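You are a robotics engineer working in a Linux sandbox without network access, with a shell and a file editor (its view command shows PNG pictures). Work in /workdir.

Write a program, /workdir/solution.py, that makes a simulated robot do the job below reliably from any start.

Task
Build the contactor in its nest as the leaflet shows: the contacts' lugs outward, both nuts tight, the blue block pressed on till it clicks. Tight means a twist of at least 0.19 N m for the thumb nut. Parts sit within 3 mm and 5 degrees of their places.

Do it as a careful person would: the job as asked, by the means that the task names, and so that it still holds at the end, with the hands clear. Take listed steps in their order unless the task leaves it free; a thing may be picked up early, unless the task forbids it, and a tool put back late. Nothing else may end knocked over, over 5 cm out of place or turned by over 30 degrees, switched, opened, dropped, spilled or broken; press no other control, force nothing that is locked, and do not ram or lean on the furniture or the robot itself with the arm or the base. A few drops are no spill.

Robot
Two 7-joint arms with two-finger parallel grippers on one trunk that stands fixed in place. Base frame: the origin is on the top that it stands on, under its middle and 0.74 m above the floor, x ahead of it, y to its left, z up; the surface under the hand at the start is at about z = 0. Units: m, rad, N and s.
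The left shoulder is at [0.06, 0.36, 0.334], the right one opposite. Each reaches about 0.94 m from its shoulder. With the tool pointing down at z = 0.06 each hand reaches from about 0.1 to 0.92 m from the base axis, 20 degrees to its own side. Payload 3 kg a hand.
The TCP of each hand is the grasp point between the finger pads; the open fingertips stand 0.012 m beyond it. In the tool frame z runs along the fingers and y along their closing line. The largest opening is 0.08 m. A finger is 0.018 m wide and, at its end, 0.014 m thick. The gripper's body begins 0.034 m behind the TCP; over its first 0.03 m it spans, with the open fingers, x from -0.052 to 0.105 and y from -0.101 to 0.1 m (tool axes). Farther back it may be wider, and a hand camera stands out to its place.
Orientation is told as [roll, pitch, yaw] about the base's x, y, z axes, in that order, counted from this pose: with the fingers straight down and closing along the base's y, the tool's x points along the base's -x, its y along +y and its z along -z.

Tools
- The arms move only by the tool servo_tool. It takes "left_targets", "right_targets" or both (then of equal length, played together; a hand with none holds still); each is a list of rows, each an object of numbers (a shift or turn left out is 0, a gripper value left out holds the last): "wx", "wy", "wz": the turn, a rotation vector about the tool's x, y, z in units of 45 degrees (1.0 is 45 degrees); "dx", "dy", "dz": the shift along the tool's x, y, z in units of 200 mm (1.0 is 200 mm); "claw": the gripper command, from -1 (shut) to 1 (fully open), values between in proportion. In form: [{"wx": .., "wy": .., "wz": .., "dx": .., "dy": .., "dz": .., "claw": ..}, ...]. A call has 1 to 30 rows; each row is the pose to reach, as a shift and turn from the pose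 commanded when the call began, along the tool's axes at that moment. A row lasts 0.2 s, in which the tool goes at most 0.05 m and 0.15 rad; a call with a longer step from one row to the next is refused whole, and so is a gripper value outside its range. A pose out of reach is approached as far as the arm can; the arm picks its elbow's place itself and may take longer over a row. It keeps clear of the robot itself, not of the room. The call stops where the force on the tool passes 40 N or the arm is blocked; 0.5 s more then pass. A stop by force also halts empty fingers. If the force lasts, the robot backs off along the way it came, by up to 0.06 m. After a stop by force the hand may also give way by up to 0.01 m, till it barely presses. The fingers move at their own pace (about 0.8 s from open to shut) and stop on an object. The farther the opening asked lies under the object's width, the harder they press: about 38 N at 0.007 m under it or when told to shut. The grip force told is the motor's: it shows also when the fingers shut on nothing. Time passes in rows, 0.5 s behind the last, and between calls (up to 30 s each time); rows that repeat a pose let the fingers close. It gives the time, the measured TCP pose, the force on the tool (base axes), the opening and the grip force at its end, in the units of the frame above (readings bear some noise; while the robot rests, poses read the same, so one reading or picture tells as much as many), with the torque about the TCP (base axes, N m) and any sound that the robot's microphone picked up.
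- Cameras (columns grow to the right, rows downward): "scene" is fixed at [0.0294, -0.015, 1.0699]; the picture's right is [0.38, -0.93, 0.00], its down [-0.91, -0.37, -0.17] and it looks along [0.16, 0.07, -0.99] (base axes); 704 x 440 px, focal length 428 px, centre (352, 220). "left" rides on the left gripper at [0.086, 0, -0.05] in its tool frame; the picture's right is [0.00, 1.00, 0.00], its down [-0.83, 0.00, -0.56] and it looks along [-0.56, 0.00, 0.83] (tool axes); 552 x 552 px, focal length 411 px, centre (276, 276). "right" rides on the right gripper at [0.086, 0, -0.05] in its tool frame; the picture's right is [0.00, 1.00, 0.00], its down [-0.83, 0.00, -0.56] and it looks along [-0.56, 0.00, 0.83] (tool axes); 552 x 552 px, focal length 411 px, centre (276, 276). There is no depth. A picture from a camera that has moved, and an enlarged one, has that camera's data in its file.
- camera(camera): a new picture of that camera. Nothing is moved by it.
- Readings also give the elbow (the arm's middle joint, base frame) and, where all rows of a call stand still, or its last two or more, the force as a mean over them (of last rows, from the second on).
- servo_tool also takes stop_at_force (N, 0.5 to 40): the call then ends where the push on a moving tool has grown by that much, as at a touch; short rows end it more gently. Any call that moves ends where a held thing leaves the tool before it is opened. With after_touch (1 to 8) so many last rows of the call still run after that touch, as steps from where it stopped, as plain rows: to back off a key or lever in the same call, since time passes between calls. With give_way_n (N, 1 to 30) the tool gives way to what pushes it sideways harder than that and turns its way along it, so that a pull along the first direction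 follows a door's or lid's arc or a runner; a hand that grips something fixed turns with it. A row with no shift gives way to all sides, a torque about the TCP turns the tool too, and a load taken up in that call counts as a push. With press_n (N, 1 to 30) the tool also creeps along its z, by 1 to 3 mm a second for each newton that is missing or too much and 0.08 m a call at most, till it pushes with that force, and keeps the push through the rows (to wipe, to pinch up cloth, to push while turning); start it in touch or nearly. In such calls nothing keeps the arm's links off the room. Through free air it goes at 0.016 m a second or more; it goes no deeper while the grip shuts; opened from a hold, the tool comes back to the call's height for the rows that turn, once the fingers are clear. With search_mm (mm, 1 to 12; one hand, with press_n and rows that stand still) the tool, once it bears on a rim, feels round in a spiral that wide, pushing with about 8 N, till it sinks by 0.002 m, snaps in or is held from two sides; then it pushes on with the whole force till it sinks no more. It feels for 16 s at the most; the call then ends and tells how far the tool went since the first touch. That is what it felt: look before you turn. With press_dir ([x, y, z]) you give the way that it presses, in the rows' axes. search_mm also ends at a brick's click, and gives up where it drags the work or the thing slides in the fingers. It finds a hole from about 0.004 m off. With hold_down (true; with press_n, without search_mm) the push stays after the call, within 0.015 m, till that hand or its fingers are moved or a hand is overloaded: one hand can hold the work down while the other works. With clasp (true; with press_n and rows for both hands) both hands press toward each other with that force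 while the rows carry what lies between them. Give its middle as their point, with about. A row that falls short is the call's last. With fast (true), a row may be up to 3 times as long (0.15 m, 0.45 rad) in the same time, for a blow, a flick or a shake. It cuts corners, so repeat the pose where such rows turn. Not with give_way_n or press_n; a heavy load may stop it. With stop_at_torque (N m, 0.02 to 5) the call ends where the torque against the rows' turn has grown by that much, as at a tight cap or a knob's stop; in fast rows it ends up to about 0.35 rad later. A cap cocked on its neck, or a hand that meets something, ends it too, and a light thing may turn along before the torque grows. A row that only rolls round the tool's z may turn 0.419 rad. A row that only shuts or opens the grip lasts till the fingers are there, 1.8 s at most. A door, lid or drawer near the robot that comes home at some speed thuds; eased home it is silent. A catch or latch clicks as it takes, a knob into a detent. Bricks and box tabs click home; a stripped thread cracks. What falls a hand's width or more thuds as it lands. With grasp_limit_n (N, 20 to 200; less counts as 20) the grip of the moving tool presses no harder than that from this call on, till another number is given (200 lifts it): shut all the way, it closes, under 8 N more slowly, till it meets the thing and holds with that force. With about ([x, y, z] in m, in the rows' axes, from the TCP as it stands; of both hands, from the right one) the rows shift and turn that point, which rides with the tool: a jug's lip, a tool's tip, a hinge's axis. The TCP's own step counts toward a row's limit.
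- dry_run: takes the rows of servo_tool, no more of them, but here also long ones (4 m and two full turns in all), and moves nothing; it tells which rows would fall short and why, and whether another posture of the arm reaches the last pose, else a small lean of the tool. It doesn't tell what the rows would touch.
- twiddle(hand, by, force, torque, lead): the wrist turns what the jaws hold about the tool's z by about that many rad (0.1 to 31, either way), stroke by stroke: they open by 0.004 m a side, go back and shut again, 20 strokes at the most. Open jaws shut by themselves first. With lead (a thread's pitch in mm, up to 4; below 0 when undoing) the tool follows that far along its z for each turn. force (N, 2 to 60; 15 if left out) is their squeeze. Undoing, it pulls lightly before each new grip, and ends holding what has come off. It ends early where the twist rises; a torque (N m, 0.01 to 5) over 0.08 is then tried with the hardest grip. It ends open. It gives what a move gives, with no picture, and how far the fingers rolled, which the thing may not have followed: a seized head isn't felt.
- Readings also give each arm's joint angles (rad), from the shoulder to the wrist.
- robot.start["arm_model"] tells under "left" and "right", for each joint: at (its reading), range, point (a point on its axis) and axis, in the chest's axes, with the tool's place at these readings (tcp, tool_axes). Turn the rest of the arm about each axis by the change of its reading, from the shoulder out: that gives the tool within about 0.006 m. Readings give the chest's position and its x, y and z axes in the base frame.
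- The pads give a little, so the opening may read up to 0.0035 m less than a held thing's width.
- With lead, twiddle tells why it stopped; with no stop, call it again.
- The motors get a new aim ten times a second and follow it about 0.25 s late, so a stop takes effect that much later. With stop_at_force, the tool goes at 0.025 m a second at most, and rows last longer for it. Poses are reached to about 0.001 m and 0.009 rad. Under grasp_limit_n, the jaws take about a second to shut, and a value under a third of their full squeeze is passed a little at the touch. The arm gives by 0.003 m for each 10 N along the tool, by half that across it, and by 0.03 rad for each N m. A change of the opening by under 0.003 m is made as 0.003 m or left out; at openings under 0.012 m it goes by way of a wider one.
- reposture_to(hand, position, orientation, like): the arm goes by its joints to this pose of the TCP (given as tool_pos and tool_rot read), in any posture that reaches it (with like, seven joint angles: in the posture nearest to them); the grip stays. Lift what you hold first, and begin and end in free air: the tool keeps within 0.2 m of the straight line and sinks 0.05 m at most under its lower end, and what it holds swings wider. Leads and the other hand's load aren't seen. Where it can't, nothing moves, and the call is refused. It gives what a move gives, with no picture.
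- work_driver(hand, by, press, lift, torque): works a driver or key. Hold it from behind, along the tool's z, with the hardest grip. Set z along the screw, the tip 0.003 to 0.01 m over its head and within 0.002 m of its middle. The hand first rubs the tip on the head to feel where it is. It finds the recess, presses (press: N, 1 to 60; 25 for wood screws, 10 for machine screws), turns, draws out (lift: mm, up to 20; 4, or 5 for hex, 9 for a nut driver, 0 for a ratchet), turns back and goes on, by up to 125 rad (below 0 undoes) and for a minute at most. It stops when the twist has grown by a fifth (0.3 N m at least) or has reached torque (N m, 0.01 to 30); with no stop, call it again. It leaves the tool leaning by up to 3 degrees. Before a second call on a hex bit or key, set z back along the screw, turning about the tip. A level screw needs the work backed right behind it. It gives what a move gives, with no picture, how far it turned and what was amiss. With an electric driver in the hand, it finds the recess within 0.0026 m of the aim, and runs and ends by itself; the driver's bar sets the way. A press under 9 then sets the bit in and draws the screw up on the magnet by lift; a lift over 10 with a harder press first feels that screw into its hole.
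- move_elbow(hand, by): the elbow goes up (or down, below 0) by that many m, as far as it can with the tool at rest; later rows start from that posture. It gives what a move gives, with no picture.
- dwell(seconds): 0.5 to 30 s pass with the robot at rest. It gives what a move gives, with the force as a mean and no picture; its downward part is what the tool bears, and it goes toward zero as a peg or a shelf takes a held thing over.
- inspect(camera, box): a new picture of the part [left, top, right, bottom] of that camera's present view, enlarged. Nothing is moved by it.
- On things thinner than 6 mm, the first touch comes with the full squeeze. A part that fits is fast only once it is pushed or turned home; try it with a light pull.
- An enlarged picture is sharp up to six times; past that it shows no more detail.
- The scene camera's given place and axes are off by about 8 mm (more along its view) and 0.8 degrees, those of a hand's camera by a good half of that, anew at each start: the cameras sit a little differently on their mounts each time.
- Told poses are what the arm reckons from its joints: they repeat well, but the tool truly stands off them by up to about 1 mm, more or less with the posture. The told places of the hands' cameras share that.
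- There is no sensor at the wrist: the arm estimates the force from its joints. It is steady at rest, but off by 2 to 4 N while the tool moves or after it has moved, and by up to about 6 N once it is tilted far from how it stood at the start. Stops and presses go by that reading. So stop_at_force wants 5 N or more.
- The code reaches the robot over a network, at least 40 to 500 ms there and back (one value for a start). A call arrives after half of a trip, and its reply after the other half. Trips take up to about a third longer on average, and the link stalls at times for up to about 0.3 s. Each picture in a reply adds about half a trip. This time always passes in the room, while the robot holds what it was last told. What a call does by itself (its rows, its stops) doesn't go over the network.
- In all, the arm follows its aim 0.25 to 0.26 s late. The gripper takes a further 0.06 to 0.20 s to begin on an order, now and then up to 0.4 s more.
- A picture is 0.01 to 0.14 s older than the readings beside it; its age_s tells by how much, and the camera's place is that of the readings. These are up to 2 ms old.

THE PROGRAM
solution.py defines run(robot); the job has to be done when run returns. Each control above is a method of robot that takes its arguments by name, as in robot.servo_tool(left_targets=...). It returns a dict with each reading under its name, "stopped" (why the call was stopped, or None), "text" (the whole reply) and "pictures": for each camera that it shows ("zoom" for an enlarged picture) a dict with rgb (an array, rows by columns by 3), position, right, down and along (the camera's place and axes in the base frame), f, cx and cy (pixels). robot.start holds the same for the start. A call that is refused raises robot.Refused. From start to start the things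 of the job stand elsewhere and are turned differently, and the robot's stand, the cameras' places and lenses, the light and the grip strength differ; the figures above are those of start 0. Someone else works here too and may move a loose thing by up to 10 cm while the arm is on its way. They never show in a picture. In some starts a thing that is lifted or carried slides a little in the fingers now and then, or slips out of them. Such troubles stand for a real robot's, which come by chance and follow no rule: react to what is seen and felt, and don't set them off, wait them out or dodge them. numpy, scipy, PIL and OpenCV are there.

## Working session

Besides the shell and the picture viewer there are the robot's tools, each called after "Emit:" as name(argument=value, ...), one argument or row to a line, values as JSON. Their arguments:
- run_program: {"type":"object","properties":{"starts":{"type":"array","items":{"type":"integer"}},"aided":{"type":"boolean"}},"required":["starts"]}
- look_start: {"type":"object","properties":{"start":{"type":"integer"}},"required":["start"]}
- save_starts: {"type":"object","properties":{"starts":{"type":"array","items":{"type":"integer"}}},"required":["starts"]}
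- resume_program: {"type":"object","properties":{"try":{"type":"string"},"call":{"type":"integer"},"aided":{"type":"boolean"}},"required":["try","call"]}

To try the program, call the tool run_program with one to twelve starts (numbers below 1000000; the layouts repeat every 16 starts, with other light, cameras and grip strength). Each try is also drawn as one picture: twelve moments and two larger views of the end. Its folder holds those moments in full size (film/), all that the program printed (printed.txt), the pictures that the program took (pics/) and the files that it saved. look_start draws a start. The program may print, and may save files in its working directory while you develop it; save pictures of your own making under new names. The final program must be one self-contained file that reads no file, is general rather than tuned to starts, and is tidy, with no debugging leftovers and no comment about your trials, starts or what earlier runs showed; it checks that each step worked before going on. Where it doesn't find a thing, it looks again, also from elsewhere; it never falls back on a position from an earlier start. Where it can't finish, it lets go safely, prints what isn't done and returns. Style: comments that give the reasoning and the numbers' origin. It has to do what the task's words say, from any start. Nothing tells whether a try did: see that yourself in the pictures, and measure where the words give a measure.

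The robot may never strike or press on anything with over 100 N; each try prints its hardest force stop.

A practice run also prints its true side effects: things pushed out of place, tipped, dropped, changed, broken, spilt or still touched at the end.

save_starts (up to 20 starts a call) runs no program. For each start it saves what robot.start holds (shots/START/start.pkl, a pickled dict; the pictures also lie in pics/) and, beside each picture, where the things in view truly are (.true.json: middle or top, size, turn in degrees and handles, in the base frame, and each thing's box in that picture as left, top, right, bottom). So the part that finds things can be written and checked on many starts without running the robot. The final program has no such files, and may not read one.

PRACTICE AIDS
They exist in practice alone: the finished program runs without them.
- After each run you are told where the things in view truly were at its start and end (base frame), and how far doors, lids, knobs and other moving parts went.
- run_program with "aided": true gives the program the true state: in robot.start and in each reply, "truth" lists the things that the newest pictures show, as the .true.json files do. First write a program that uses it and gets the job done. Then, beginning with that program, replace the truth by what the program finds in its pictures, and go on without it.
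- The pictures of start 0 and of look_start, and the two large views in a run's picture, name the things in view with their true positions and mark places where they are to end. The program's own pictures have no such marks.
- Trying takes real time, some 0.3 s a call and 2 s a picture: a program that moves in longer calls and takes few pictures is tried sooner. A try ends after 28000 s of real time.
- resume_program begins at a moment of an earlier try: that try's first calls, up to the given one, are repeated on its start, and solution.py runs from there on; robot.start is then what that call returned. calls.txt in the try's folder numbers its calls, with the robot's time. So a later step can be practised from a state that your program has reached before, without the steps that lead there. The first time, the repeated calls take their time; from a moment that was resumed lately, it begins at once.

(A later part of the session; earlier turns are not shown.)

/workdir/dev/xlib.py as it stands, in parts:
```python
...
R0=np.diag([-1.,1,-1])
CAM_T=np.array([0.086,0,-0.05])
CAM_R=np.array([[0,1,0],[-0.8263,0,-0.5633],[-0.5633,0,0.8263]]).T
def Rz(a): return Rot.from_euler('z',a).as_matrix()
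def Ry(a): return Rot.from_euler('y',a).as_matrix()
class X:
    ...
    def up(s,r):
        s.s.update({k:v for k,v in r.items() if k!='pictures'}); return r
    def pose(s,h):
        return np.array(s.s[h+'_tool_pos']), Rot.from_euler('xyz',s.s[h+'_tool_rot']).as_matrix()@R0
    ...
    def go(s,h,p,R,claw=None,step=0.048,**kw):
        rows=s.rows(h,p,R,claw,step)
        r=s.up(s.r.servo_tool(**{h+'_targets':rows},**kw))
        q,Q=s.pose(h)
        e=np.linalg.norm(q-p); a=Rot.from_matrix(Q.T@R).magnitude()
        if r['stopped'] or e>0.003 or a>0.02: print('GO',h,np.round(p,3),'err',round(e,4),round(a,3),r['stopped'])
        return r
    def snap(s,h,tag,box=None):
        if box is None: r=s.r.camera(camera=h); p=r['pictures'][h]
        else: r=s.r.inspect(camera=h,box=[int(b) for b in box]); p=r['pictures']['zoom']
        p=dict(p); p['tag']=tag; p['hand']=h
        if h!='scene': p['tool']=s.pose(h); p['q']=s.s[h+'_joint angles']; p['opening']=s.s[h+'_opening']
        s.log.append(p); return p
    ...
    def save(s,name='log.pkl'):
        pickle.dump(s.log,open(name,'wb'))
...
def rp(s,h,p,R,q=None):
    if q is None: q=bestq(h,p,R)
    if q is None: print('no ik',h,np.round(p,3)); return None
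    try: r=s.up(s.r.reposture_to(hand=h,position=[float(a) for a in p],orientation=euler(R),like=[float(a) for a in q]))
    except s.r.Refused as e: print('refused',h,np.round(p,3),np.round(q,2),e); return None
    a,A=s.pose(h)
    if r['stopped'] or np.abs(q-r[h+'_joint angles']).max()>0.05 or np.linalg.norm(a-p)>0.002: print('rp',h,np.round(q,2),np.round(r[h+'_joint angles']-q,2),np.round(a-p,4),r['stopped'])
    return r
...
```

View /workdir/view/b.png

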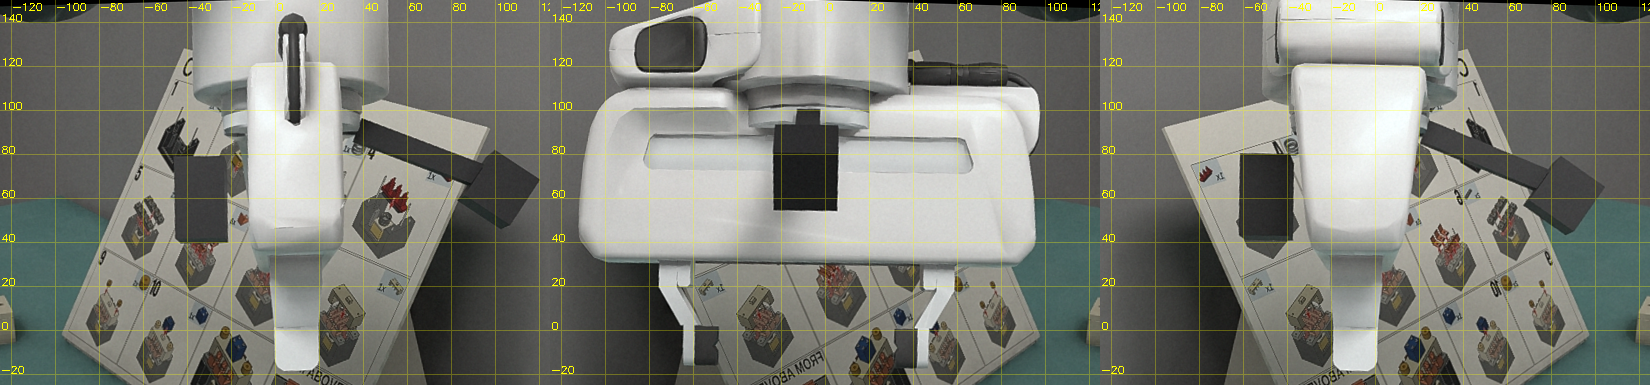

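View /workdir/view/a.png

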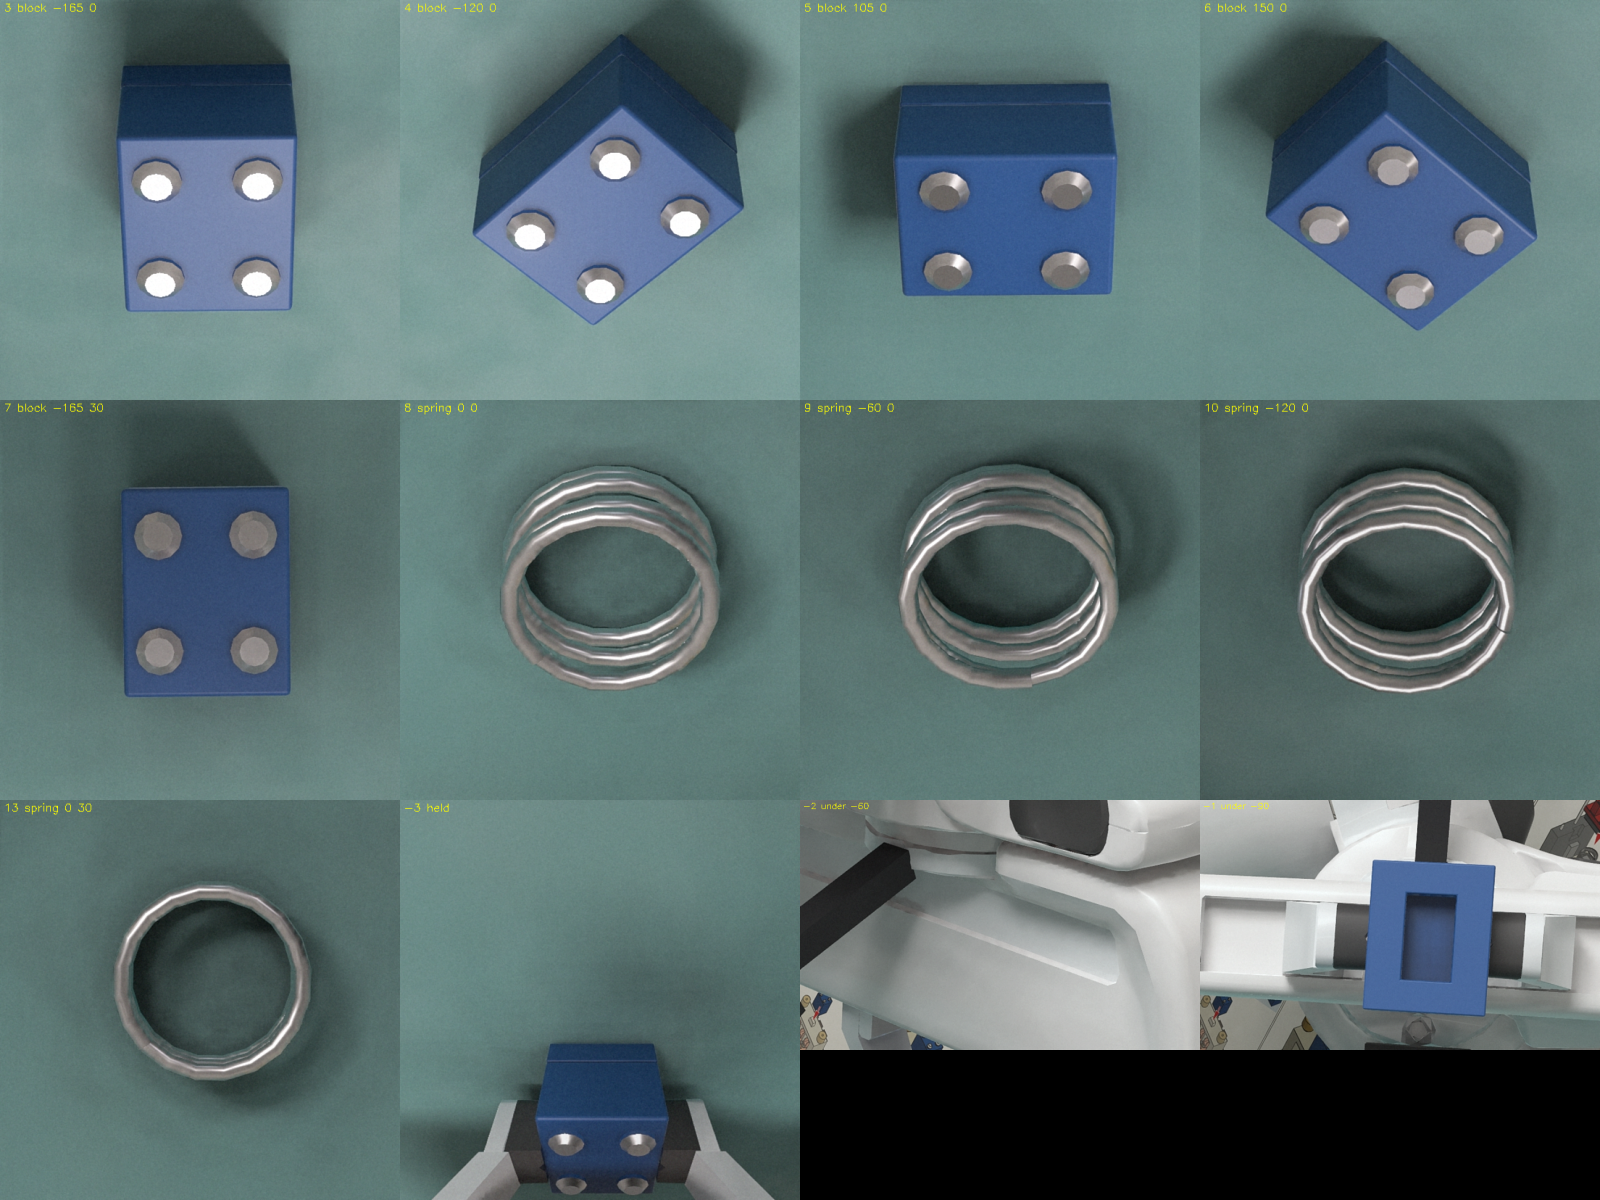

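```bash
cd /workdir; cat > dev/e4.py <<'E'
def run(robot):
    np.set_printoptions(precision=2,suppress=True,linewidth=200)
    x=X(robot)
    x.rp('left',[0.3,0.6,0.6],Rz(0.8)@R0); print(x.s['left_joint angles'])
    h='right'
    R=Rz(np.pi/2)@R0
    x.rp(h,[0.3,0.0,0.2],R)
    def cam():
        p=robot.camera(camera=h)['pictures'][h]; C=np.array([p['right'],p['down'],p['along']]).T@CAM_R.T
        return np.array(p['position'])-C@CAM_T,C
    c0,C0=cam(); t0,T0=x.pose(h)
    def rep(tag):
        c,C=cam(); t,T=x.pose(h)
        print(tag,'cam',C0.T@(c-c0)*1000,Rot.from_matrix(C0.T@C).as_rotvec()*1000,'tool',C0.T@(t-t0)*1000,Rot.from_matrix(T0.T@T).as_rotvec()*1000,x.s[h+'_wrist_force'])
    x.up(robot.dwell(seconds=1)); rep('dwell')
    for k,v,n in (('dx',0.0003/0.2,4),('dy',-0.0005/0.2,3),('dx',-0.0003/0.2,4),('wx',0.002/0.785,3),('wz',0.003/0.785,2),('dz',0.01/0.2,3),('dz',-0.03/0.2,1),('dz',0,2),('dx',0.04/0.2,1),('dx',-0.04/0.2,1),('dz',0,1)):
        for i in range(n):
            x.up(robot.servo_tool(right_targets=[{k:v}])); rep(k+str(round(v,4)))
    def row(p,R):
        p0,Q=x.pose(h); d=Q.T@(np.array(p)-p0); w=Rot.from_matrix(Q.T@R).as_rotvec()
        r=dict(zip(('dx','dy','dz'),map(float,d/0.2))); r.update(zip(('wx','wy','wz'),map(float,w/(np.pi/4)))); return r
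    for az in (-46,-10,-80):
      u=np.array([np.cos(np.radians(az)),np.sin(np.radians(az)),0])
      for yaw in (0,90,180):
        for lean in (0,20,40):
            t=np.cross([0,0,1],u); R=Rot.from_rotvec(t*np.radians(lean)).as_matrix()@Rz(np.radians(az+180-yaw))@R0
            if yaw==90 and lean: continue
            base=np.array([0.06,0.36,0.014])
            r=robot.dry_run(right_targets=[row(base+0.3*u+[0,0,0.15],R),row(base+0.3*u,R),row(base+0.05*u,R)])
            print(az,yaw,lean,r['text'][:260])
E
cat dev/xlib.py dev/e4.py > solution.py
```

```text
(no output)
```

Emit:
run_program(
  starts=[7],
  aided=true,
)

```text
start 7: the program ran to its end; ended at 43 s after 76 calls; force stops 0; side effects: none; picture: runs/008_start7/film.png
truly, at the start (base frame, m): magnet coil middle [0.29, 0.213, 0.014], turned 29.0 degrees; return spring middle [0.144, 0.272, 0.007], turned 133.0 degrees; contact carrier middle [0.138, 0.17, 0.02], turned 20.0 degrees; contact bridge middle [0.191, -0.173, 0.006], turned 18.0 degrees; contact bridge middle [0.459, -0.131, 0.006], turned -51.0 degrees; contact bridge middle [0.444, 0.089, 0.006], turned 93.0 degrees; terminal rail middle [0.262, 0.373, 0.011], turned -90.0 degrees; fixed contact middle [0.201, -0.01, 0.01], turned -168.0 degrees; fixed contact middle [0.507, -0.352, 0.01], turned -89.0 degrees; fixed contact middle [0.445, 0.017, 0.01], turned -165.0 degrees; terminal rail middle [0.416, 0.394, 0.011], turned -160.0 degrees; fixed contact middle [0.387, -0.165, 0.01], turned 0.0 degrees; fixed contact middle [0.384, 0.069, 0.01], turned 1.0 degrees; fixed contact middle [0.15, 0.097, 0.01], turned 130.0 degrees; arc chute middle [0.439, 0.185, 0.02], turned -78.0 degrees; thumb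 nut middle [0.213, -0.102, 0.007], turned -96.0 degrees
truly, at the end (base frame, m): magnet coil middle [0.29, 0.213, 0.014], turned 29.0 degrees; return spring middle [0.144, 0.272, 0.007], turned 133.0 degrees; contact carrier middle [0.138, 0.17, 0.02], turned 20.0 degrees; contact bridge middle [0.444, 0.089, 0.006], turned 93.0 degrees; terminal rail middle [0.262, 0.373, 0.011], turned -90.0 degrees; fixed contact middle [0.201, -0.01, 0.01], turned -168.0 degrees; fixed contact middle [0.507, -0.352, 0.01], turned -89.0 degrees; fixed contact middle [0.445, 0.017, 0.01], turned -165.0 degrees; terminal rail middle [0.416, 0.394, 0.011], turned -160.0 degrees; fixed contact middle [0.384, 0.069, 0.01], turned 1.0 degrees; fixed contact middle [0.15, 0.097, 0.01], turned 130.0 degrees; arc chute middle [0.439, 0.185, 0.02], turned -78.0 degrees; thumb nut middle [0.394, -0.074, 0.007], turned 47.0 degrees; magnet frame middle [0.3, 0.05, 0.063], turned -90.0 degrees; leaflet middle [0.609, -0.027, 0.133], turned -87.0 degrees
would meet the robot's body; short by 0.097 m and 0.0 rad; no clear posture reaches the last pose from here)
-10 0 0 right hand would fall short: row 3 (row 3: the arm would meet the robot's body; short by 0.104 m and 0.0 rad; no clear posture reaches the last pose from here)
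-10 0 20 right hand would fall short: row 3 (row 3: the arm would meet the other arm; short by 0.103 m and 0.0 rad; no clear posture reaches the last pose from here)
-10 0 40 right hand would fall short: row 3 (row 3: the arm would meet the robot's body; short by 0.064 m and 0.0 rad; no clear posture reaches the last pose from here)
-10 90 0 right hand would fall short: row 3 (row 3: the arm would meet the robot's body; short by 0.156 m and 0.0 rad; no clear posture reaches the last pose from here)
-10 180 0 right hand would fall short: row 3 (row 3: the arm would meet the robot's body; short by 0.161 m and 0.0 rad; no clear posture reaches the last pose from here)
-10 180 20 right hand would fall short: row 3 (row 3: the arm would meet the robot's body; short by 0.132 m and 0.0 rad; no clear posture reaches the last pose from here)
-10 180 40 right hand would fall short: row 3 (row 3: the arm would meet the robot's body; short by 0.094 m and 0.0 rad; no clear posture reaches the last pose from here)
-80 0 0 right hand would fall short: row 3 (row 3: the arm would meet the robot's body; short by 0.106 m and 0.0 rad; no clear posture reaches the last pose from here)
-80 0 20 right hand would fall short: row 2, 3 (row 2: the arm would meet the robot's body; short by 0.055 m and 0.0 rad; no clear posture reaches the last pose from here)
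-80 0 40 right hand would fall short: row 2, 3 (row 2: the arm would meet the robot's body; short by 0.067 m and 0.0 rad; no clear posture reaches the last pose from here)
-80 90 0 right hand would fall short: row 3 (row 3: the arm would meet the robot's body; short by 0.159 m and 0.0 rad; no clear posture reaches the last pose from here)
-80 180 0 right hand would fall short: row 1, 2, 3 (row 1: the arm would meet the robot's body; short by 0.018 m and 0.262 rad; no clear posture reaches the last pose from here)
-80 180 20 right hand would fall short: row 2, 3 (row 2: the arm would meet the robot's body; short by 0.056 m and 0.0 rad; no clear posture reaches the last pose from here)
-80 180 40 right hand would fall short: row 2, 3 (row 2: the arm would meet the robot's body; short by 0.067 m and 0.0 rad; no clear posture reaches the last pose from here)
```

```bash
cd /workdir; cat runs/008*/printed.txt | sed 's/right hand would fall short: //; s/no clear posture reaches the last pose from here/NCP/g' | cut -c1-210
```

```text
[-0.833, -0.585, 0.028, 1.937, 0.016, 1.789, -0.002]
dwell cam [ 0.09 -0.33 -0.02] [-0.48 -0.22  1.77] tool [ 0.2 -0.6 -0.2] [-1.01 -2.01  3.99] [0.5, 1.8, 1.8]
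dx0.0015 cam [ 0.09 -0.32 -0.02] [-0.53 -0.22  1.69] tool [ 0.2 -0.6 -0.1] [-1.01 -2.01  3.99] [0.7, 1.8, 1.8]
dx0.0015 cam [ 1.08 -0.03 -0.13] [-0.48 -0.36  1.72] tool [ 1.1 -0.5 -0.1] [-1.01 -2.01  3.99] [1.3, 1.8, 1.7]
dx0.0015 cam [ 1.09 -0.03 -0.11] [-0.48 -0.22  1.72] tool [ 1.1 -0.4 -0.1] [-1.01 -2.01  3.99] [1.3, 1.8, 1.6]
dx0.0015 cam [ 1.09 -0.03 -0.11] [-0.48 -0.22  1.72] tool [ 1.1 -0.4 -0.1] [-1.01 -2.01  3.99] [1.3, 1.8, 1.6]
dy-0.0025 cam [ 1.08 -0.95  0.06] [-0.18 -0.5   1.81] tool [ 1.4 -1.4 -0.1] [-1.01 -2.01  3.99] [0.8, 2.0, 1.5]
dy-0.0025 cam [ 1.08 -0.96 -0.04] [-0.14 -0.5   1.84] tool [ 1.4 -1.4 -0.2] [-1.01 -2.01  3.99] [0.8, 2.0, 1.6]
dy-0.0025 cam [ 1.67 -1.96 -0.13] [-0.29 -0.45  1.95] tool [ 1.4 -2.2 -0. ] [-1.01 -2.01  3.99] [0.7, 1.4, 1.4]
dx-0.0015 cam [ 1.67 -1.85 -0.13] [-0.21 -0.45  1.85] tool [ 1.4 -2.1 -0. ] [-1.01 -2.01  3.99] [0.7, 1.3, 1.4]
dx-0.0015 cam [ 1.67 -1.85 -0.13] [-0.21 -0.45  1.85] tool [ 1.4 -2.1 -0. ] [-1.01 -2.01  3.99] [0.7, 1.5, 1.4]
dx-0.0015 cam [ 0.49 -2.05  0.28] [-0.06 -0.22  1.8 ] tool [ 0.6 -2.7 -0. ] [-1.01 -2.01  3.99] [0.4, 1.0, 0.8]
dx-0.0015 cam [ 0.49 -2.05  0.18] [-0.06 -0.22  1.8 ] tool [ 0.6 -2.7 -0.1] [-1.01 -2.01  3.99] [0.3, 0.9, 0.8]
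wx0.0025 cam [ 0.59 -2.05  0.28] [-0.06 -0.22  1.8 ] tool [ 0.6 -2.7 -0. ] [-1.01 -2.01  3.99] [0.5, 0.9, 0.8]
wx0.0025 cam [ 0.59 -2.09  0.05] [8.3  1.8  2.03] tool [ 0.6 -2.5 -0. ] [ 6.99 -0.99  4.  ] [0.9, 0.6, 0.7]
wx0.0025 cam [ 0.59 -2.06  0.05] [8.22 1.8  1.79] tool [ 0.6 -2.5 -0. ] [ 6.99 -0.99  4.  ] [0.9, 0.6, 0.7]
wz0.0038 cam [ 0.59 -2.07  0.05] [8.19 1.8  1.83] tool [ 0.6 -2.5 -0. ] [ 6.99 -0.99  4.  ] [0.9, 0.6, 0.6]
wz0.0038 cam [ 0.59 -2.07  0.05] [8.19 1.8  1.83] tool [ 0.6 -2.5 -0. ] [ 6.99 -0.99  4.  ] [0.9, 0.7, 0.6]
dz0.05 cam [ 0.15 -2.19  9.94] [7.99 1.66 1.89] tool [ 0.07 -2.72  9.99] [6.98 1.01 4.  ] [0.4, 0.1, 1.5]
dz0.05 cam [ 0.34 -2.35 19.67] [8.34 2.02 2.01] tool [ 0.63 -2.75 19.5 ] [ 6.99 -0.99  4.  ] [1.0, 1.4, 0.7]
dz0.05 cam [ 0.09 -2.09 29.86] [8.21 1.94 1.29] tool [ 0.2  -2.77 30.09] [6.98 1.01 4.  ] [0.7, 0.5, 0.8]
dz-0.15 cam [ 0.6  -1.97  0.06] [8.11 1.94 1.87] tool [ 0.9 -2.3 -0. ] [ 6.99 -0.99  4.  ] [0.9, 0.6, -0.3]
dz0 cam [ 0.5  -2.07  0.08] [8.31 2.08 1.77] tool [ 0.7 -2.5  0.1] [ 6.99 -0.99  4.  ] [0.9, 0.6, -0.2]
dz0 cam [ 0.5  -2.07  0.08] [8.31 2.08 1.77] tool [ 0.7 -2.4  0.1] [ 6.99 -0.99  4.  ] [0.9, 0.6, -0.2]
dx0.2 cam [40.05 -1.25 -0.27] [8.34 1.11 1.73] tool [40.2  -2.09 -0.47] [ 9.   -3.99  2.01] [1.1, 1.0, 0.5]
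dx-0.2 cam [ 0.07 -1.5  -0.25] [ 8.94 -0.47  2.95] tool [ 0.6 -2.1  0.6] [6.98 3.01 4.  ] [1.2, 1.0, 1.0]
dz0 cam [ 0.24 -1.51 -0.21] [ 9.03 -1.22  3.03] tool [ 0.4 -2.1 -0.4] [ 8.99 -3.99  4.01] [1.0, 1.2, 0.5]
-46 0 0 row 3 (row 3: the arm would meet the other arm; short by 0.108 m and 0.0 rad; NCP)
-46 0 20 row 3 (row 3: the arm would meet the robot's body; short by 0.089 m and 0.0 rad; NCP)
-46 0 40 row 3 (row 3: the arm would meet the robot's body; short by 0.066 m and 0.0 rad; NCP)
-46 90 0 row 3 (row 3: the arm would meet the robot's body; short by 0.159 m and 0.0 rad; NCP)
-46 180 0 row 3 (row 3: the arm would meet the robot's body; short by 0.164 m and 0.0 rad; NCP)
-46 180 20 row 3 (row 3: the arm would meet the robot's body; short by 0.134 m and 0.0 rad; NCP)
-46 180 40 row 3 (row 3: the arm would meet the robot's body; short by 0.097 m and 0.0 rad; NCP)
-10 0 0 row 3 (row 3: the arm would meet the robot's body; short by 0.104 m and 0.0 rad; NCP)
-10 0 20 row 3 (row 3: the arm would meet the other arm; short by 0.103 m and 0.0 rad; NCP)
-10 0 40 row 3 (row 3: the arm would meet the robot's body; short by 0.064 m and 0.0 rad; NCP)
-10 90 0 row 3 (row 3: the arm would meet the robot's body; short by 0.156 m and 0.0 rad; NCP)
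-10 180 0 row 3 (row 3: the arm would meet the robot's body; short by 0.161 m and 0.0 rad; NCP)
-10 180 20 row 3 (row 3: the arm would meet the robot's body; short by 0.132 m and 0.0 rad; NCP)
-10 180 40 row 3 (row 3: the arm would meet the robot's body; short by 0.094 m and 0.0 rad; NCP)
-80 0 0 row 3 (row 3: the arm would meet the robot's body; short by 0.106 m and 0.0 rad; NCP)
-80 0 20 row 2, 3 (row 2: the arm would meet the robot's body; short by 0.055 m and 0.0 rad; NCP)
-80 0 40 row 2, 3 (row 2: the arm would meet the robot's body; short by 0.067 m and 0.0 rad; NCP)
-80 90 0 row 3 (row 3: the arm would meet the robot's body; short by 0.159 m and 0.0 rad; NCP)
-80 180 0 row 1, 2, 3 (row 1: the arm would meet the robot's body; short by 0.018 m and 0.262 rad; NCP)
-80 180 20 row 2, 3 (row 2: the arm would meet the robot's body; short by 0.056 m and 0.0 rad; NCP)
-80 180 40 row 2, 3 (row 2: the arm would meet the robot's body; short by 0.067 m and 0.0 rad; NCP)
```

```bash
cd /workdir; mkdir -p src
cat > src/10_geometry.py <<'E'
"""Builds the contactor in its nest, in the leaflet's order.

The hand cameras do all the looking.  Every thing has a small solid model, and
the model's edges are fitted to the pictures: to find a part on the mat, to see
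how it lies in the fingers, to see where its seat is, and to check that it sits.
Parts that cannot be taken straight to their seat (too near an arm's foot, the
leaflet or the frame, or too far off) are first fetched to a free spot.

Poses are 4 x 4 matrices in metres.  Models and grips are written in millimetres.
"""
import itertools
from collections import namedtuple

import cv2
import numpy as np
from scipy.spatial.transform import Rotation

MM = 0.001
DEG = np.pi / 180
BOTH = (-1, 1)
inv = np.linalg.inv
norm = np.linalg.norm


class Trouble(Exception):
    """A step did not work; the text says what was seen or felt."""


# ---------------------------------------------------------------- geometry

def turn(x=0.0, y=0.0, z=0.0):
    return Rotation.from_rotvec([x, y, z]).as_matrix()


def pose(place=(0, 0, 0), axes=np.eye(3)):
    T = np.eye(4)
    T[:3, :3], T[:3, 3] = axes, place
    return T


def flat(x=0.0, y=0.0, z=0.0, yaw=0.0):
    return pose((x, y, z), turn(z=yaw))


def twist(step):
    """The pose made of a shift and a rotation vector, six numbers in all."""
    return pose(step[:3], turn(*step[3:]))


def untwist(T):
    return np.r_[T[:3, 3], Rotation.from_matrix(T[:3, :3]).as_rotvec()]


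def carry(T, points):
    return np.asarray(points) @ T[:3, :3].T + T[:3, 3]


def unit(v):
    return v / np.maximum(norm(v, axis=-1, keepdims=True), 1e-12)


def wrap(angle, period=2 * np.pi):
    return (angle + period / 2) % period - period / 2


def yaw_of(T):
    return np.arctan2(T[1, 0], T[0, 0])


def tilt_of(T):
    return np.arccos(np.clip(T[2, 2], -1, 1))


def raised(T, height):
    return flat(z=height) @ T


def spread(*values):
    """Standard deviations of a pose: three in mm, then three in degrees."""
    return np.array(values, float) * np.repeat([MM, DEG], 3)


E
cat > src/20_models.py <<'E'
# ------------------------------------------------------------ solid models
# A model is a list of pieces.  A piece may have a convex body ("corners" and
# "planes"), sharp "edges", and "wires": centre lines with a radius, whose
# outline depends on where they are seen from.

def prism(low, high):
    low, high = np.array(low, float) * MM, np.array(high, float) * MM
    sides = unit(np.cross(np.roll(low, -1, 0) - low, high - low))
    planes = np.vstack([np.c_[sides, (sides * low).sum(1)],
                        [0, 0, -1, -low[0, 2]], [0, 0, 1, high[0, 2]]])
    edges = [np.stack([rim, np.roll(rim, -1, 0)], 1) for rim in (low, high)]
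    return {"planes": planes, "corners": np.vstack([low, high]),
            "edges": np.concatenate(edges + [np.stack([low, high], 1)])}


def box(x, y, length, width, z0, z1, top=None):
    """An upright box about (x, y); top gives its upper size where it tapers."""
    def rim(a, b, z):
        return [(x + i * a / 2, y + j * b / 2, z) for i, j in ((1, -1), (1, 1), (-1, 1), (-1, -1))]
    return prism(rim(length, width, z0), rim(*(top or (length, width)), z1))


def circle(x, y, diameter, z, count):
    angles = np.arange(count) * 2 * np.pi / count
    return np.c_[x + diameter / 2 * np.cos(angles), y + diameter / 2 * np.sin(angles), np.full(count, z)]


def hoop(x, y, diameter, z, wire=0.0):
    """A level circle: the rim of a bore or, with a wire radius, a turn of a spring."""
    count = max(12, int(1.5 * diameter))
    rim = circle(x, y, diameter / np.cos(np.pi / count), z, count) * MM
    return {"wires": [(a, b, wire * MM) for a, b in zip(rim, np.roll(rim, -1, 0))]}


def rod(x, y, diameter, z0, z1):
    body = prism(circle(x, y, diameter, z0, 8), circle(x, y, diameter, z1, 8))
    axis = np.array([(x, y, z0), (x, y, z1)]) * MM
    return {"planes": body["planes"], "corners": body["corners"], "wires": [(*axis, diameter / 2 * MM)]}


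def pin(x, y, z0, z1):
    """Pins and studs are all 5 mm thick and taper to 3 mm at the tip."""
    return [rod(x, y, 5, z0, z1 - 2), hoop(x, y, 5, z0), hoop(x, y, 3, z1)]


def square_ring(outer, inner, z0, z1):
    middle, wall = (outer + inner) / 4, (outer - inner) / 2
    return ([box(s * middle, 0, wall, outer, z0, z1) for s in BOTH]
            + [box(0, s * middle, inner, wall, z0, z1) for s in BOTH])


class Shape:
    """A model, with points strewn along all of its edges."""

    def __init__(self, pieces, spacing=1.5):
        bodies = [p for p in pieces if "planes" in p]
        most = max(len(p["planes"]) for p in bodies)
        self.planes = np.array([np.resize(p["planes"], (most, 4)) for p in bodies])
        self.hulls = [p["corners"] for p in bodies]
        self.low, self.high = np.vstack(self.hulls).min(0), np.vstack(self.hulls).max(0)
        self.middle = (self.low + self.high) / 2

        def strew(a, b, radius=0.0):
            count = max(1, int(norm(b - a) / (spacing * MM)))
            points = a + np.outer((np.arange(count) + 0.5) / count, b - a)
            return np.c_[points, np.tile(np.r_[unit(b - a), radius], (count, 1))]

        marks = [strew(a, b, s * radius) for p in pieces for a, b, radius in p.get("wires", ())
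                 for s in (BOTH if radius else (1,))]
        for a, b in (edge for p in pieces for edge in p.get("edges", ())):
            # Where pieces join flush there is no edge: two or all four of the
            # quarters round the line are then filled.
            line = strew(a, b)
            u = unit(np.cross(b - a, (1, 0, 0) if abs(line[0, 5]) > 0.7 else (0, 0, 1)))
            v = np.cross(line[0, 3:6], u)
            filled = sum(self.holds(line[:, :3] + 0.25 * MM * (i * u + j * v)) for i in BOTH for j in BOTH)
            marks.append(line[(filled < 2) | (filled == 3)])
        marks = np.vstack(marks)
        self.points, self.tangents, self.radii = marks[:, :3], marks[:, 3:6], marks[:, 6:]

    def holds(self, points):
        return ((self.planes[..., :3] @ points.T - self.planes[..., 3:]).max(1) < 0).any(0).astype(int)

    def outline(self, eye):
        return self.points + self.radii * unit(np.cross(self.tangents, self.points - eye))

    def hides(self, points, eye):
        """Which points have this body between them and the eye (shrunk a little, to spare its own edges)."""
        rays = unit(points - eye)
        near = norm(np.cross(rays, self.middle - eye), axis=1) < norm(self.high - self.low) / 2
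        gap = self.planes[..., 3:] - 0.15 * MM - self.planes[..., :3] @ points[near].T
        rate = self.planes[..., :3] @ (eye - points[near]).T
        cut = gap / np.where(abs(rate) < 1e-12, 1e-12, rate)
        enter = np.where(rate <= -1e-12, cut, 0).max(1)
        leave = np.where(rate > -1e-12, cut, 1).min(1)
        hidden = np.zeros(len(points), bool)
        hidden[near] = (enter < leave).any(0)
        return hidden


# All sizes below were measured in hand-camera pictures taken from several sides.
# Each model has its origin under its middle, on the face that it stands on.

def frame_model():
    """The magnet frame as it stands in the nest, 6 mm over the mat; x runs from wall to wall."""
    pieces = [box(0, 0, 132, 89.8, 6, 12), box(0, 0, 18, 18, 12, 44), box(0, 0, 18, 18, 44, 46, (16, 16))]
    for s in BOTH:
        pieces += [box(s * 55.05, 0, 21.9, 89.8, 12, 50), box(s * 58.35, 0, 15.3, 89.8, 50, 66),
                   box(0, s * 43.1, 88.2, 3.6, 12, 21.8), box(s * 37, 0, 7.8, 17.8, 12, 45.9)]
        pieces += pin(s * 58, 0, 66, 119.6)
        for t in BOTH:
            pieces += [box(s * 47.4, t * 27.8, 6.6, 34.2, 50, 66)] + pin(s * 58, t * 30, 66, 74)
    return pieces


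def nest_model():
    pieces = [box(0, 0, 184, 110, 0, 6)]
    for s, t in itertools.product(BOTH, BOTH):
        pieces += [box(s * 70.5, t * 42.5, 8, 22, 6, 18), box(s * 59, t * 49.5, 15, 8, 6, 18)]
    return pieces


def coil_model():
    return square_ring(42, 19.4, 0, 2.5) + square_ring(37.8, 19.4, 2.5, 25.4) + square_ring(42, 19.4, 25.4, 27.9)


def spring_model():
    # The body is what a mask of the mat shows of it; the turns hide too little to matter.
    body = prism(circle(0, 0, 31.6, 0, 16), circle(0, 0, 31.6, 14, 16))
    return [{"planes": body["planes"] * (1, 1, 1, 0), "corners": body["corners"]},
            hoop(0, 0, 29, 1.3, 1.3), hoop(0, 0, 29, 12.7, 1.3)]


def carrier_model():
    pieces = [box(0, 0, 81.8, 19.6, 0, 7), box(0, 0, 100, 19.9, 7, 12.2)]
    for x in (-30, 0, 30):
        pieces += [box(x, 0, 13.8, 17.8, 12.2, 28.4), box(x, 0, 5, 13.9, 28.4, 37.5),
                   box(x, 0, 5, 13.9, 37.5, 39.9, (3.1, 12))]
    return pieces


def rail_model():
    pieces = [box(0, 0, 131.9, 25.9, 0, 9.9)]
    for s in BOTH:
        pieces += [hoop(s * 58, 0, 6.1, 9.9), box(s * 15, 0, 6.3, 25.6, 9.9, 13.9),
                   box(s * 43.1, 0, 2.5, 25.6, 9.9, 13.9)]
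    return pieces + [piece for x in (-30, 0, 30) for piece in pin(x, 0, 9.9, 22)]


def contact_model():
    """The origin is in the bore; the lug stands at -y, the silver pad lies at +y."""
    return [box(0, -1, 20.8, 33.9, 0, 2.9), box(0, -16.5, 20.8, 2.9, 2.9, 18.9),
            hoop(0, 0, 6.4, 2.9), hoop(0, 10, 8, 3.2)]


def bridge_model():
    return ([box(s * 5.5, 0, 4.8, 45.8, 0, 2.9) for s in BOTH] + [box(0, s * 15.3, 6.2, 15.2, 0, 2.9) for s in BOTH]
            + [box(s * 7.03, 0, 1.74, 45.8, 2.9, 10.9) for s in BOTH])


def chute_model():
    pieces = [box(0, 0, 132, 49.9, 26.2, 31.9), box(0, 0, 22, 12, 31.9, 38.5)]
    for s in BOTH:
        pieces += [box(s * 56.55, 0, 18.9, 49.9, 0, 26.2), box(s * 15, 0, 2.9, 49.8, 7, 26.2),
                   hoop(s * 58, 0, 6.4, 31.9)]
    return pieces


def nut_model():
    body = prism(circle(0, 0, 24.4, 4, 16), circle(0, 0, 24.4, 14, 16))
    return [{**rod(0, 0, 24.4, 4, 14), "planes": body["planes"], "corners": body["corners"]}, rod(0, 0, 12, 0, 4),
            hoop(0, 0, 24.4, 4), hoop(0, 0, 24.4, 14), hoop(0, 0, 5.6, 14)]


def block_model():
    return [box(0, 0, 39.8, 31.8, 0, 23.9)] + [hoop(s * 11, t * 9, diameter, z) for s in BOTH for t in BOTH
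                                               for diameter, z in ((8.6, 24), (5.2, 26))]


E
cat > src/30_vision.py <<'E'
# ---------------------------------------------------------- fitting models

class Thing:
    def __init__(self, kind, T, shape=None):
        self.kind, self.T, self.shape = kind, T, shape or SHAPES[kind]


class View:
    """A picture, the camera's pose as told, and (T) its pose as best known."""

    def __init__(self, picture, mount=np.eye(4)):
        axes = np.array([picture["right"], picture["down"], picture["along"]]).T
        self.told = pose(picture["position"], Rotation.from_matrix(axes).as_matrix())
        self.T = self.told @ mount
        self.rgb, self.f = picture["rgb"], picture["f"]
        self.centre = np.array([picture["cx"], picture["cy"]]) - 0.5
        self.size = np.array(self.rgb.shape[1::-1])
        self.fingers = []
        # The root lifts the edges of the black frame; the blur calms the grain.
        self.image = cv2.GaussianBlur(np.sqrt(self.rgb.astype(np.float32) / 255), (0, 0), 0.9)

    def project(self, points):
        local = carry(inv(self.T), points)
        return local[..., :2] / np.maximum(local[..., 2:], 1e-3) * self.f + self.centre

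    def inside(self, pixels, border=0):
        return ((pixels >= border) & (pixels <= self.size - 1 - border)).all(-1)

    def ground(self, pixels, height=0.0):
        """Where the rays through these pixels meet a level plane."""
        local = (np.asarray(pixels, float) - self.centre) / self.f
        rays = np.concatenate([local, np.ones_like(local[..., :1])], -1) @ self.T[:3, :3].T
        return self.T[:3, 3] + rays * (height - self.T[2, 3]) / np.minimum(rays[..., 2:], -1e-3)

    def scale(self, point):
        """Pixels per metre at that point."""
        return self.f / norm(point - self.T[:3, 3])

    def visible(self, thing, others):
        """The numbers of the thing's edge points that nothing hides."""
        eye = self.T[:3, 3]
        points = carry(thing.T, thing.shape.outline(carry(inv(thing.T), eye)))
        keep = np.flatnonzero(self.inside(self.project(points), 4))
        for other in dict.fromkeys([thing, *self.fingers, *others]):
            back = inv(other.T)
            keep = keep[~other.shape.hides(carry(back, points[keep]), carry(back, eye))]
        return keep

    def traces(self, shape, T, keep):
        """Edge points in the model's frame, their pixels, and the edges' normals in the picture."""
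        points = shape.outline(carry(inv(T), self.T[:3, 3]))[keep]
        pixels = self.project(carry(T, points))
        along = unit(self.project(carry(T, points + 1e-4 * shape.tangents[keep])) - pixels)
        return points, pixels, np.c_[-along[:, 1], along[:, 0]]

    def seek(self, pixels, normals, reach):
        """Looks along each normal for a colour step: gives its offset and its clearness (0 to 1)."""
        steps = np.arange(-int(reach) - 2, int(reach) + 3)
        lines = pixels[:, None] + steps[:, None] * normals[:, None]
        along = np.c_[normals[:, 1], -normals[:, 0]][:, None]
        colours = sum(cv2.remap(self.image, (lines + k * along).astype(np.float32), None, cv2.INTER_LINEAR,
                                borderMode=cv2.BORDER_REPLICATE) for k in (-3, -1, 1, 3)) / 4
        slope = norm(colours[:, 2:] - colours[:, :-2], axis=2)
        before, peak, after, steps = slope[:, :-2], slope[:, 1:-1], slope[:, 2:], steps[2:-2]
        # Near steps are preferred to strong ones, as a part shows many parallel edges.
        merit = ((peak >= before) & (peak > after)) * peak / (peak + 0.06) * np.exp(-(steps / (0.85 * reach)) ** 2)
        best = np.arange(len(pixels)), merit.argmax(1)
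        before, peak, after = before[best], peak[best], after[best]
        fraction = np.clip(0.5 * (before - after) / np.minimum(before - 2 * peak + after, -1e-9), -0.5, 0.5)
        return steps[best[1]] + fraction, (merit[best] > 0) * np.clip((peak - 0.012) / 0.03, 0, 1)


def fit(views, things, others=(), reaches=(2, 1.2, 0.7, 0.5), view_spread=None, mount_spread=None):
    """Moves things, and cameras too, till the models' edges lie on the pictures' edges.

    things maps each thing to how far it may be from where it is thought to be (None: it is known).
    With view_spread each camera pose is corrected, with mount_spread all of them alike as well.
    reaches are the widths of the search, in mm, round by round.  others only hide edges.
    Gives the mount's correction.
    """
    movers = list(things) + list(views)
    spreads = list(things.values()) + [view_spread] * len(views) + [mount_spread]
    prior = np.concatenate([np.full(6, 1e-8) if s is None else np.maximum(s, 1e-8) for s in spreads]) ** -2
    first = [mover.T for mover in movers]
    state = np.zeros(len(prior))
    for number, reach in enumerate(reaches):
        if number % 3 == 0:
            shown = {(view, thing): view.visible(thing, [*things, *others]) for view in views for thing in things}
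        rows, misses, weights, softness = [], [], [], []
        for (view, thing), keep in shown.items():
            if len(keep) == 0:
                continue
            points, pixels, normals = view.traces(thing.shape, thing.T, keep)
            scale = view.scale(carry(thing.T, points.mean(0)))
            offsets, clearness = view.seek(pixels, normals, max(2.0, reach * MM * scale))
            # An edge in the picture spans a plane with the camera; the point has to lie in it.
            planes = unit(np.c_[normals, -(((pixels - view.centre) * normals).sum(1) + offsets) / view.f])
            relative = inv(view.T) @ thing.T
            seen, own = carry(relative, points), planes @ relative[:3, :3]
            row = np.zeros((len(keep), len(movers) + 1, 6))
            row[:, movers.index(thing)] = np.c_[own, np.cross(points, own)]
            row[:, movers.index(view)] = row[:, -1] = -np.c_[planes, np.cross(seen, planes)]
            rows.append(row.reshape(len(keep), -1))
            misses.append((planes * seen).sum(1))
            # Bevels blur an edge by about 0.3 mm, and no edge is better than a pixel.
            weights.append(clearness / max(0.3 * MM, 1 / scale) ** 2)
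            softness.append(np.full(len(keep), max(0.35 * reach * MM, 0.7 / scale)))
        if not rows:
            break
        rows, misses, weights, softness = (np.concatenate(v) for v in (rows, misses, weights, softness))
        step = np.zeros(len(state))
        for _ in range(5):
            robust = weights / (1 + ((misses + rows @ step) / softness) ** 2)
            step = -np.linalg.solve(rows.T @ (robust[:, None] * rows) + np.diag(prior),
                                    rows.T @ (robust * misses) + prior * state)
        state += step
        for i, mover in enumerate(movers):
            mount = twist(state[-6:]) if mover in views else np.eye(4)
            mover.T = first[i] @ mount @ twist(state[6 * i:6 * i + 6])
    return twist(state[-6:])


def support(view, thing, others=()):
    """The share of a thing's visible edges that the picture bears out."""
    keep = view.visible(thing, others)
    if len(keep) < 12:
        return 0.0
    points, pixels, normals = view.traces(thing.shape, thing.T, keep)
    near = max(1.0, 0.35 * MM * view.scale(carry(thing.T, points.mean(0))))
    offsets, clearness = view.seek(pixels, normals, 2 * near)
    return float(np.mean(clearness * (abs(offsets) < near)))


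def scan(view, thing, poses, others=(), blur=0.7):
    """Rates many poses of a thing at once, by how well edges in the picture run along the model's."""
    keep = view.visible(thing, others)
    if len(keep) == 0:
        return np.zeros(len(poses))
    keep = keep[::max(1, len(keep) // 400)]
    dx, dy = (cv2.Sobel(view.image, cv2.CV_32F, *order, scale=0.25) for order in ((1, 0), (0, 1)))
    # Directions are kept as doubled angles, so that it does not matter which side is the brighter.
    field = np.dstack([(dx * dx - dy * dy).sum(2), (2 * dx * dy).sum(2)])
    field /= (dx * dx + dy * dy).sum(2, keepdims=True) + 0.04 ** 2
    field = cv2.GaussianBlur(field, (0, 0), max(0.7, blur * MM * view.scale(thing.T[:3, 3])))
    poses = inv(view.T) @ np.array(poses)
    points = thing.shape.outline(carry(inv(thing.T), view.T[:3, 3]))[keep]
    ends = [(points + k * thing.shape.tangents[keep]) @ poses[:, :3, :3].transpose(0, 2, 1) + poses[:, None, :3, 3]
            for k in (0, 1e-4)]
    pixels, ahead = (e[..., :2] / e[..., 2:] * view.f + view.centre for e in ends)
    along = unit(ahead - pixels)
    found = cv2.remap(field, pixels.astype(np.float32), None, cv2.INTER_LINEAR)
    return (found[..., 0] * (along[..., 1] ** 2 - along[..., 0] ** 2)
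            - found[..., 1] * 2 * along[..., 0] * along[..., 1]).mean(1)


E
cat > src/25_shapes.py <<'E'
SHAPES = {"frame": Shape(frame_model(), 2.5), "nest": Shape(nest_model(), 3), "coil": Shape(coil_model()),
          "spring": Shape(spring_model()), "carrier": Shape(carrier_model()), "rail": Shape(rail_model()),
          "contact": Shape(contact_model(), 1), "bridge": Shape(bridge_model(), 1), "chute": Shape(chute_model()),
          "nut": Shape(nut_model(), 1), "block": Shape(block_model())}


E
cat > dev/e5.py <<'E'
def run(robot):
    x=X(robot)
    def park(h):
        s=1 if h=='left' else -1
        x.rp(h,[0.40,s*0.38,0.68],R0)
    for h in ('left','right'):
        p,R=x.pose(h); x.go(h,p+[-0.03,0,0.12],R); park(h); print(x.s[h+'_joint angles'])
    for h,s in (('left',1),('right',-1)):
        for y in (0.45,0.15):
            R=Ry(np.radians(34))@R0
            x.go(h,np.array([0.28,s*y,0.55])-R@CAM_T,R); x.up(robot.dwell(seconds=0.5)); print(x.s[h+'_joint angles'])
            T=[x.snap(h,'t',[a,b,a+276,b+276]) for b in (0,276) for a in (0,276)]
            del x.log[-4:]
            p=dict(T[0]); p['rgb']=np.vstack([np.hstack([T[0]['rgb'],T[1]['rgb']]),np.hstack([T[2]['rgb'],T[3]['rgb']])]); p['tag']=f'survey {s*y}'
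            x.log.append(p)
        park(h)
    x.save()
E
cat dev/xlib.py dev/e5.py > solution.py
```

```text
(no output)
```

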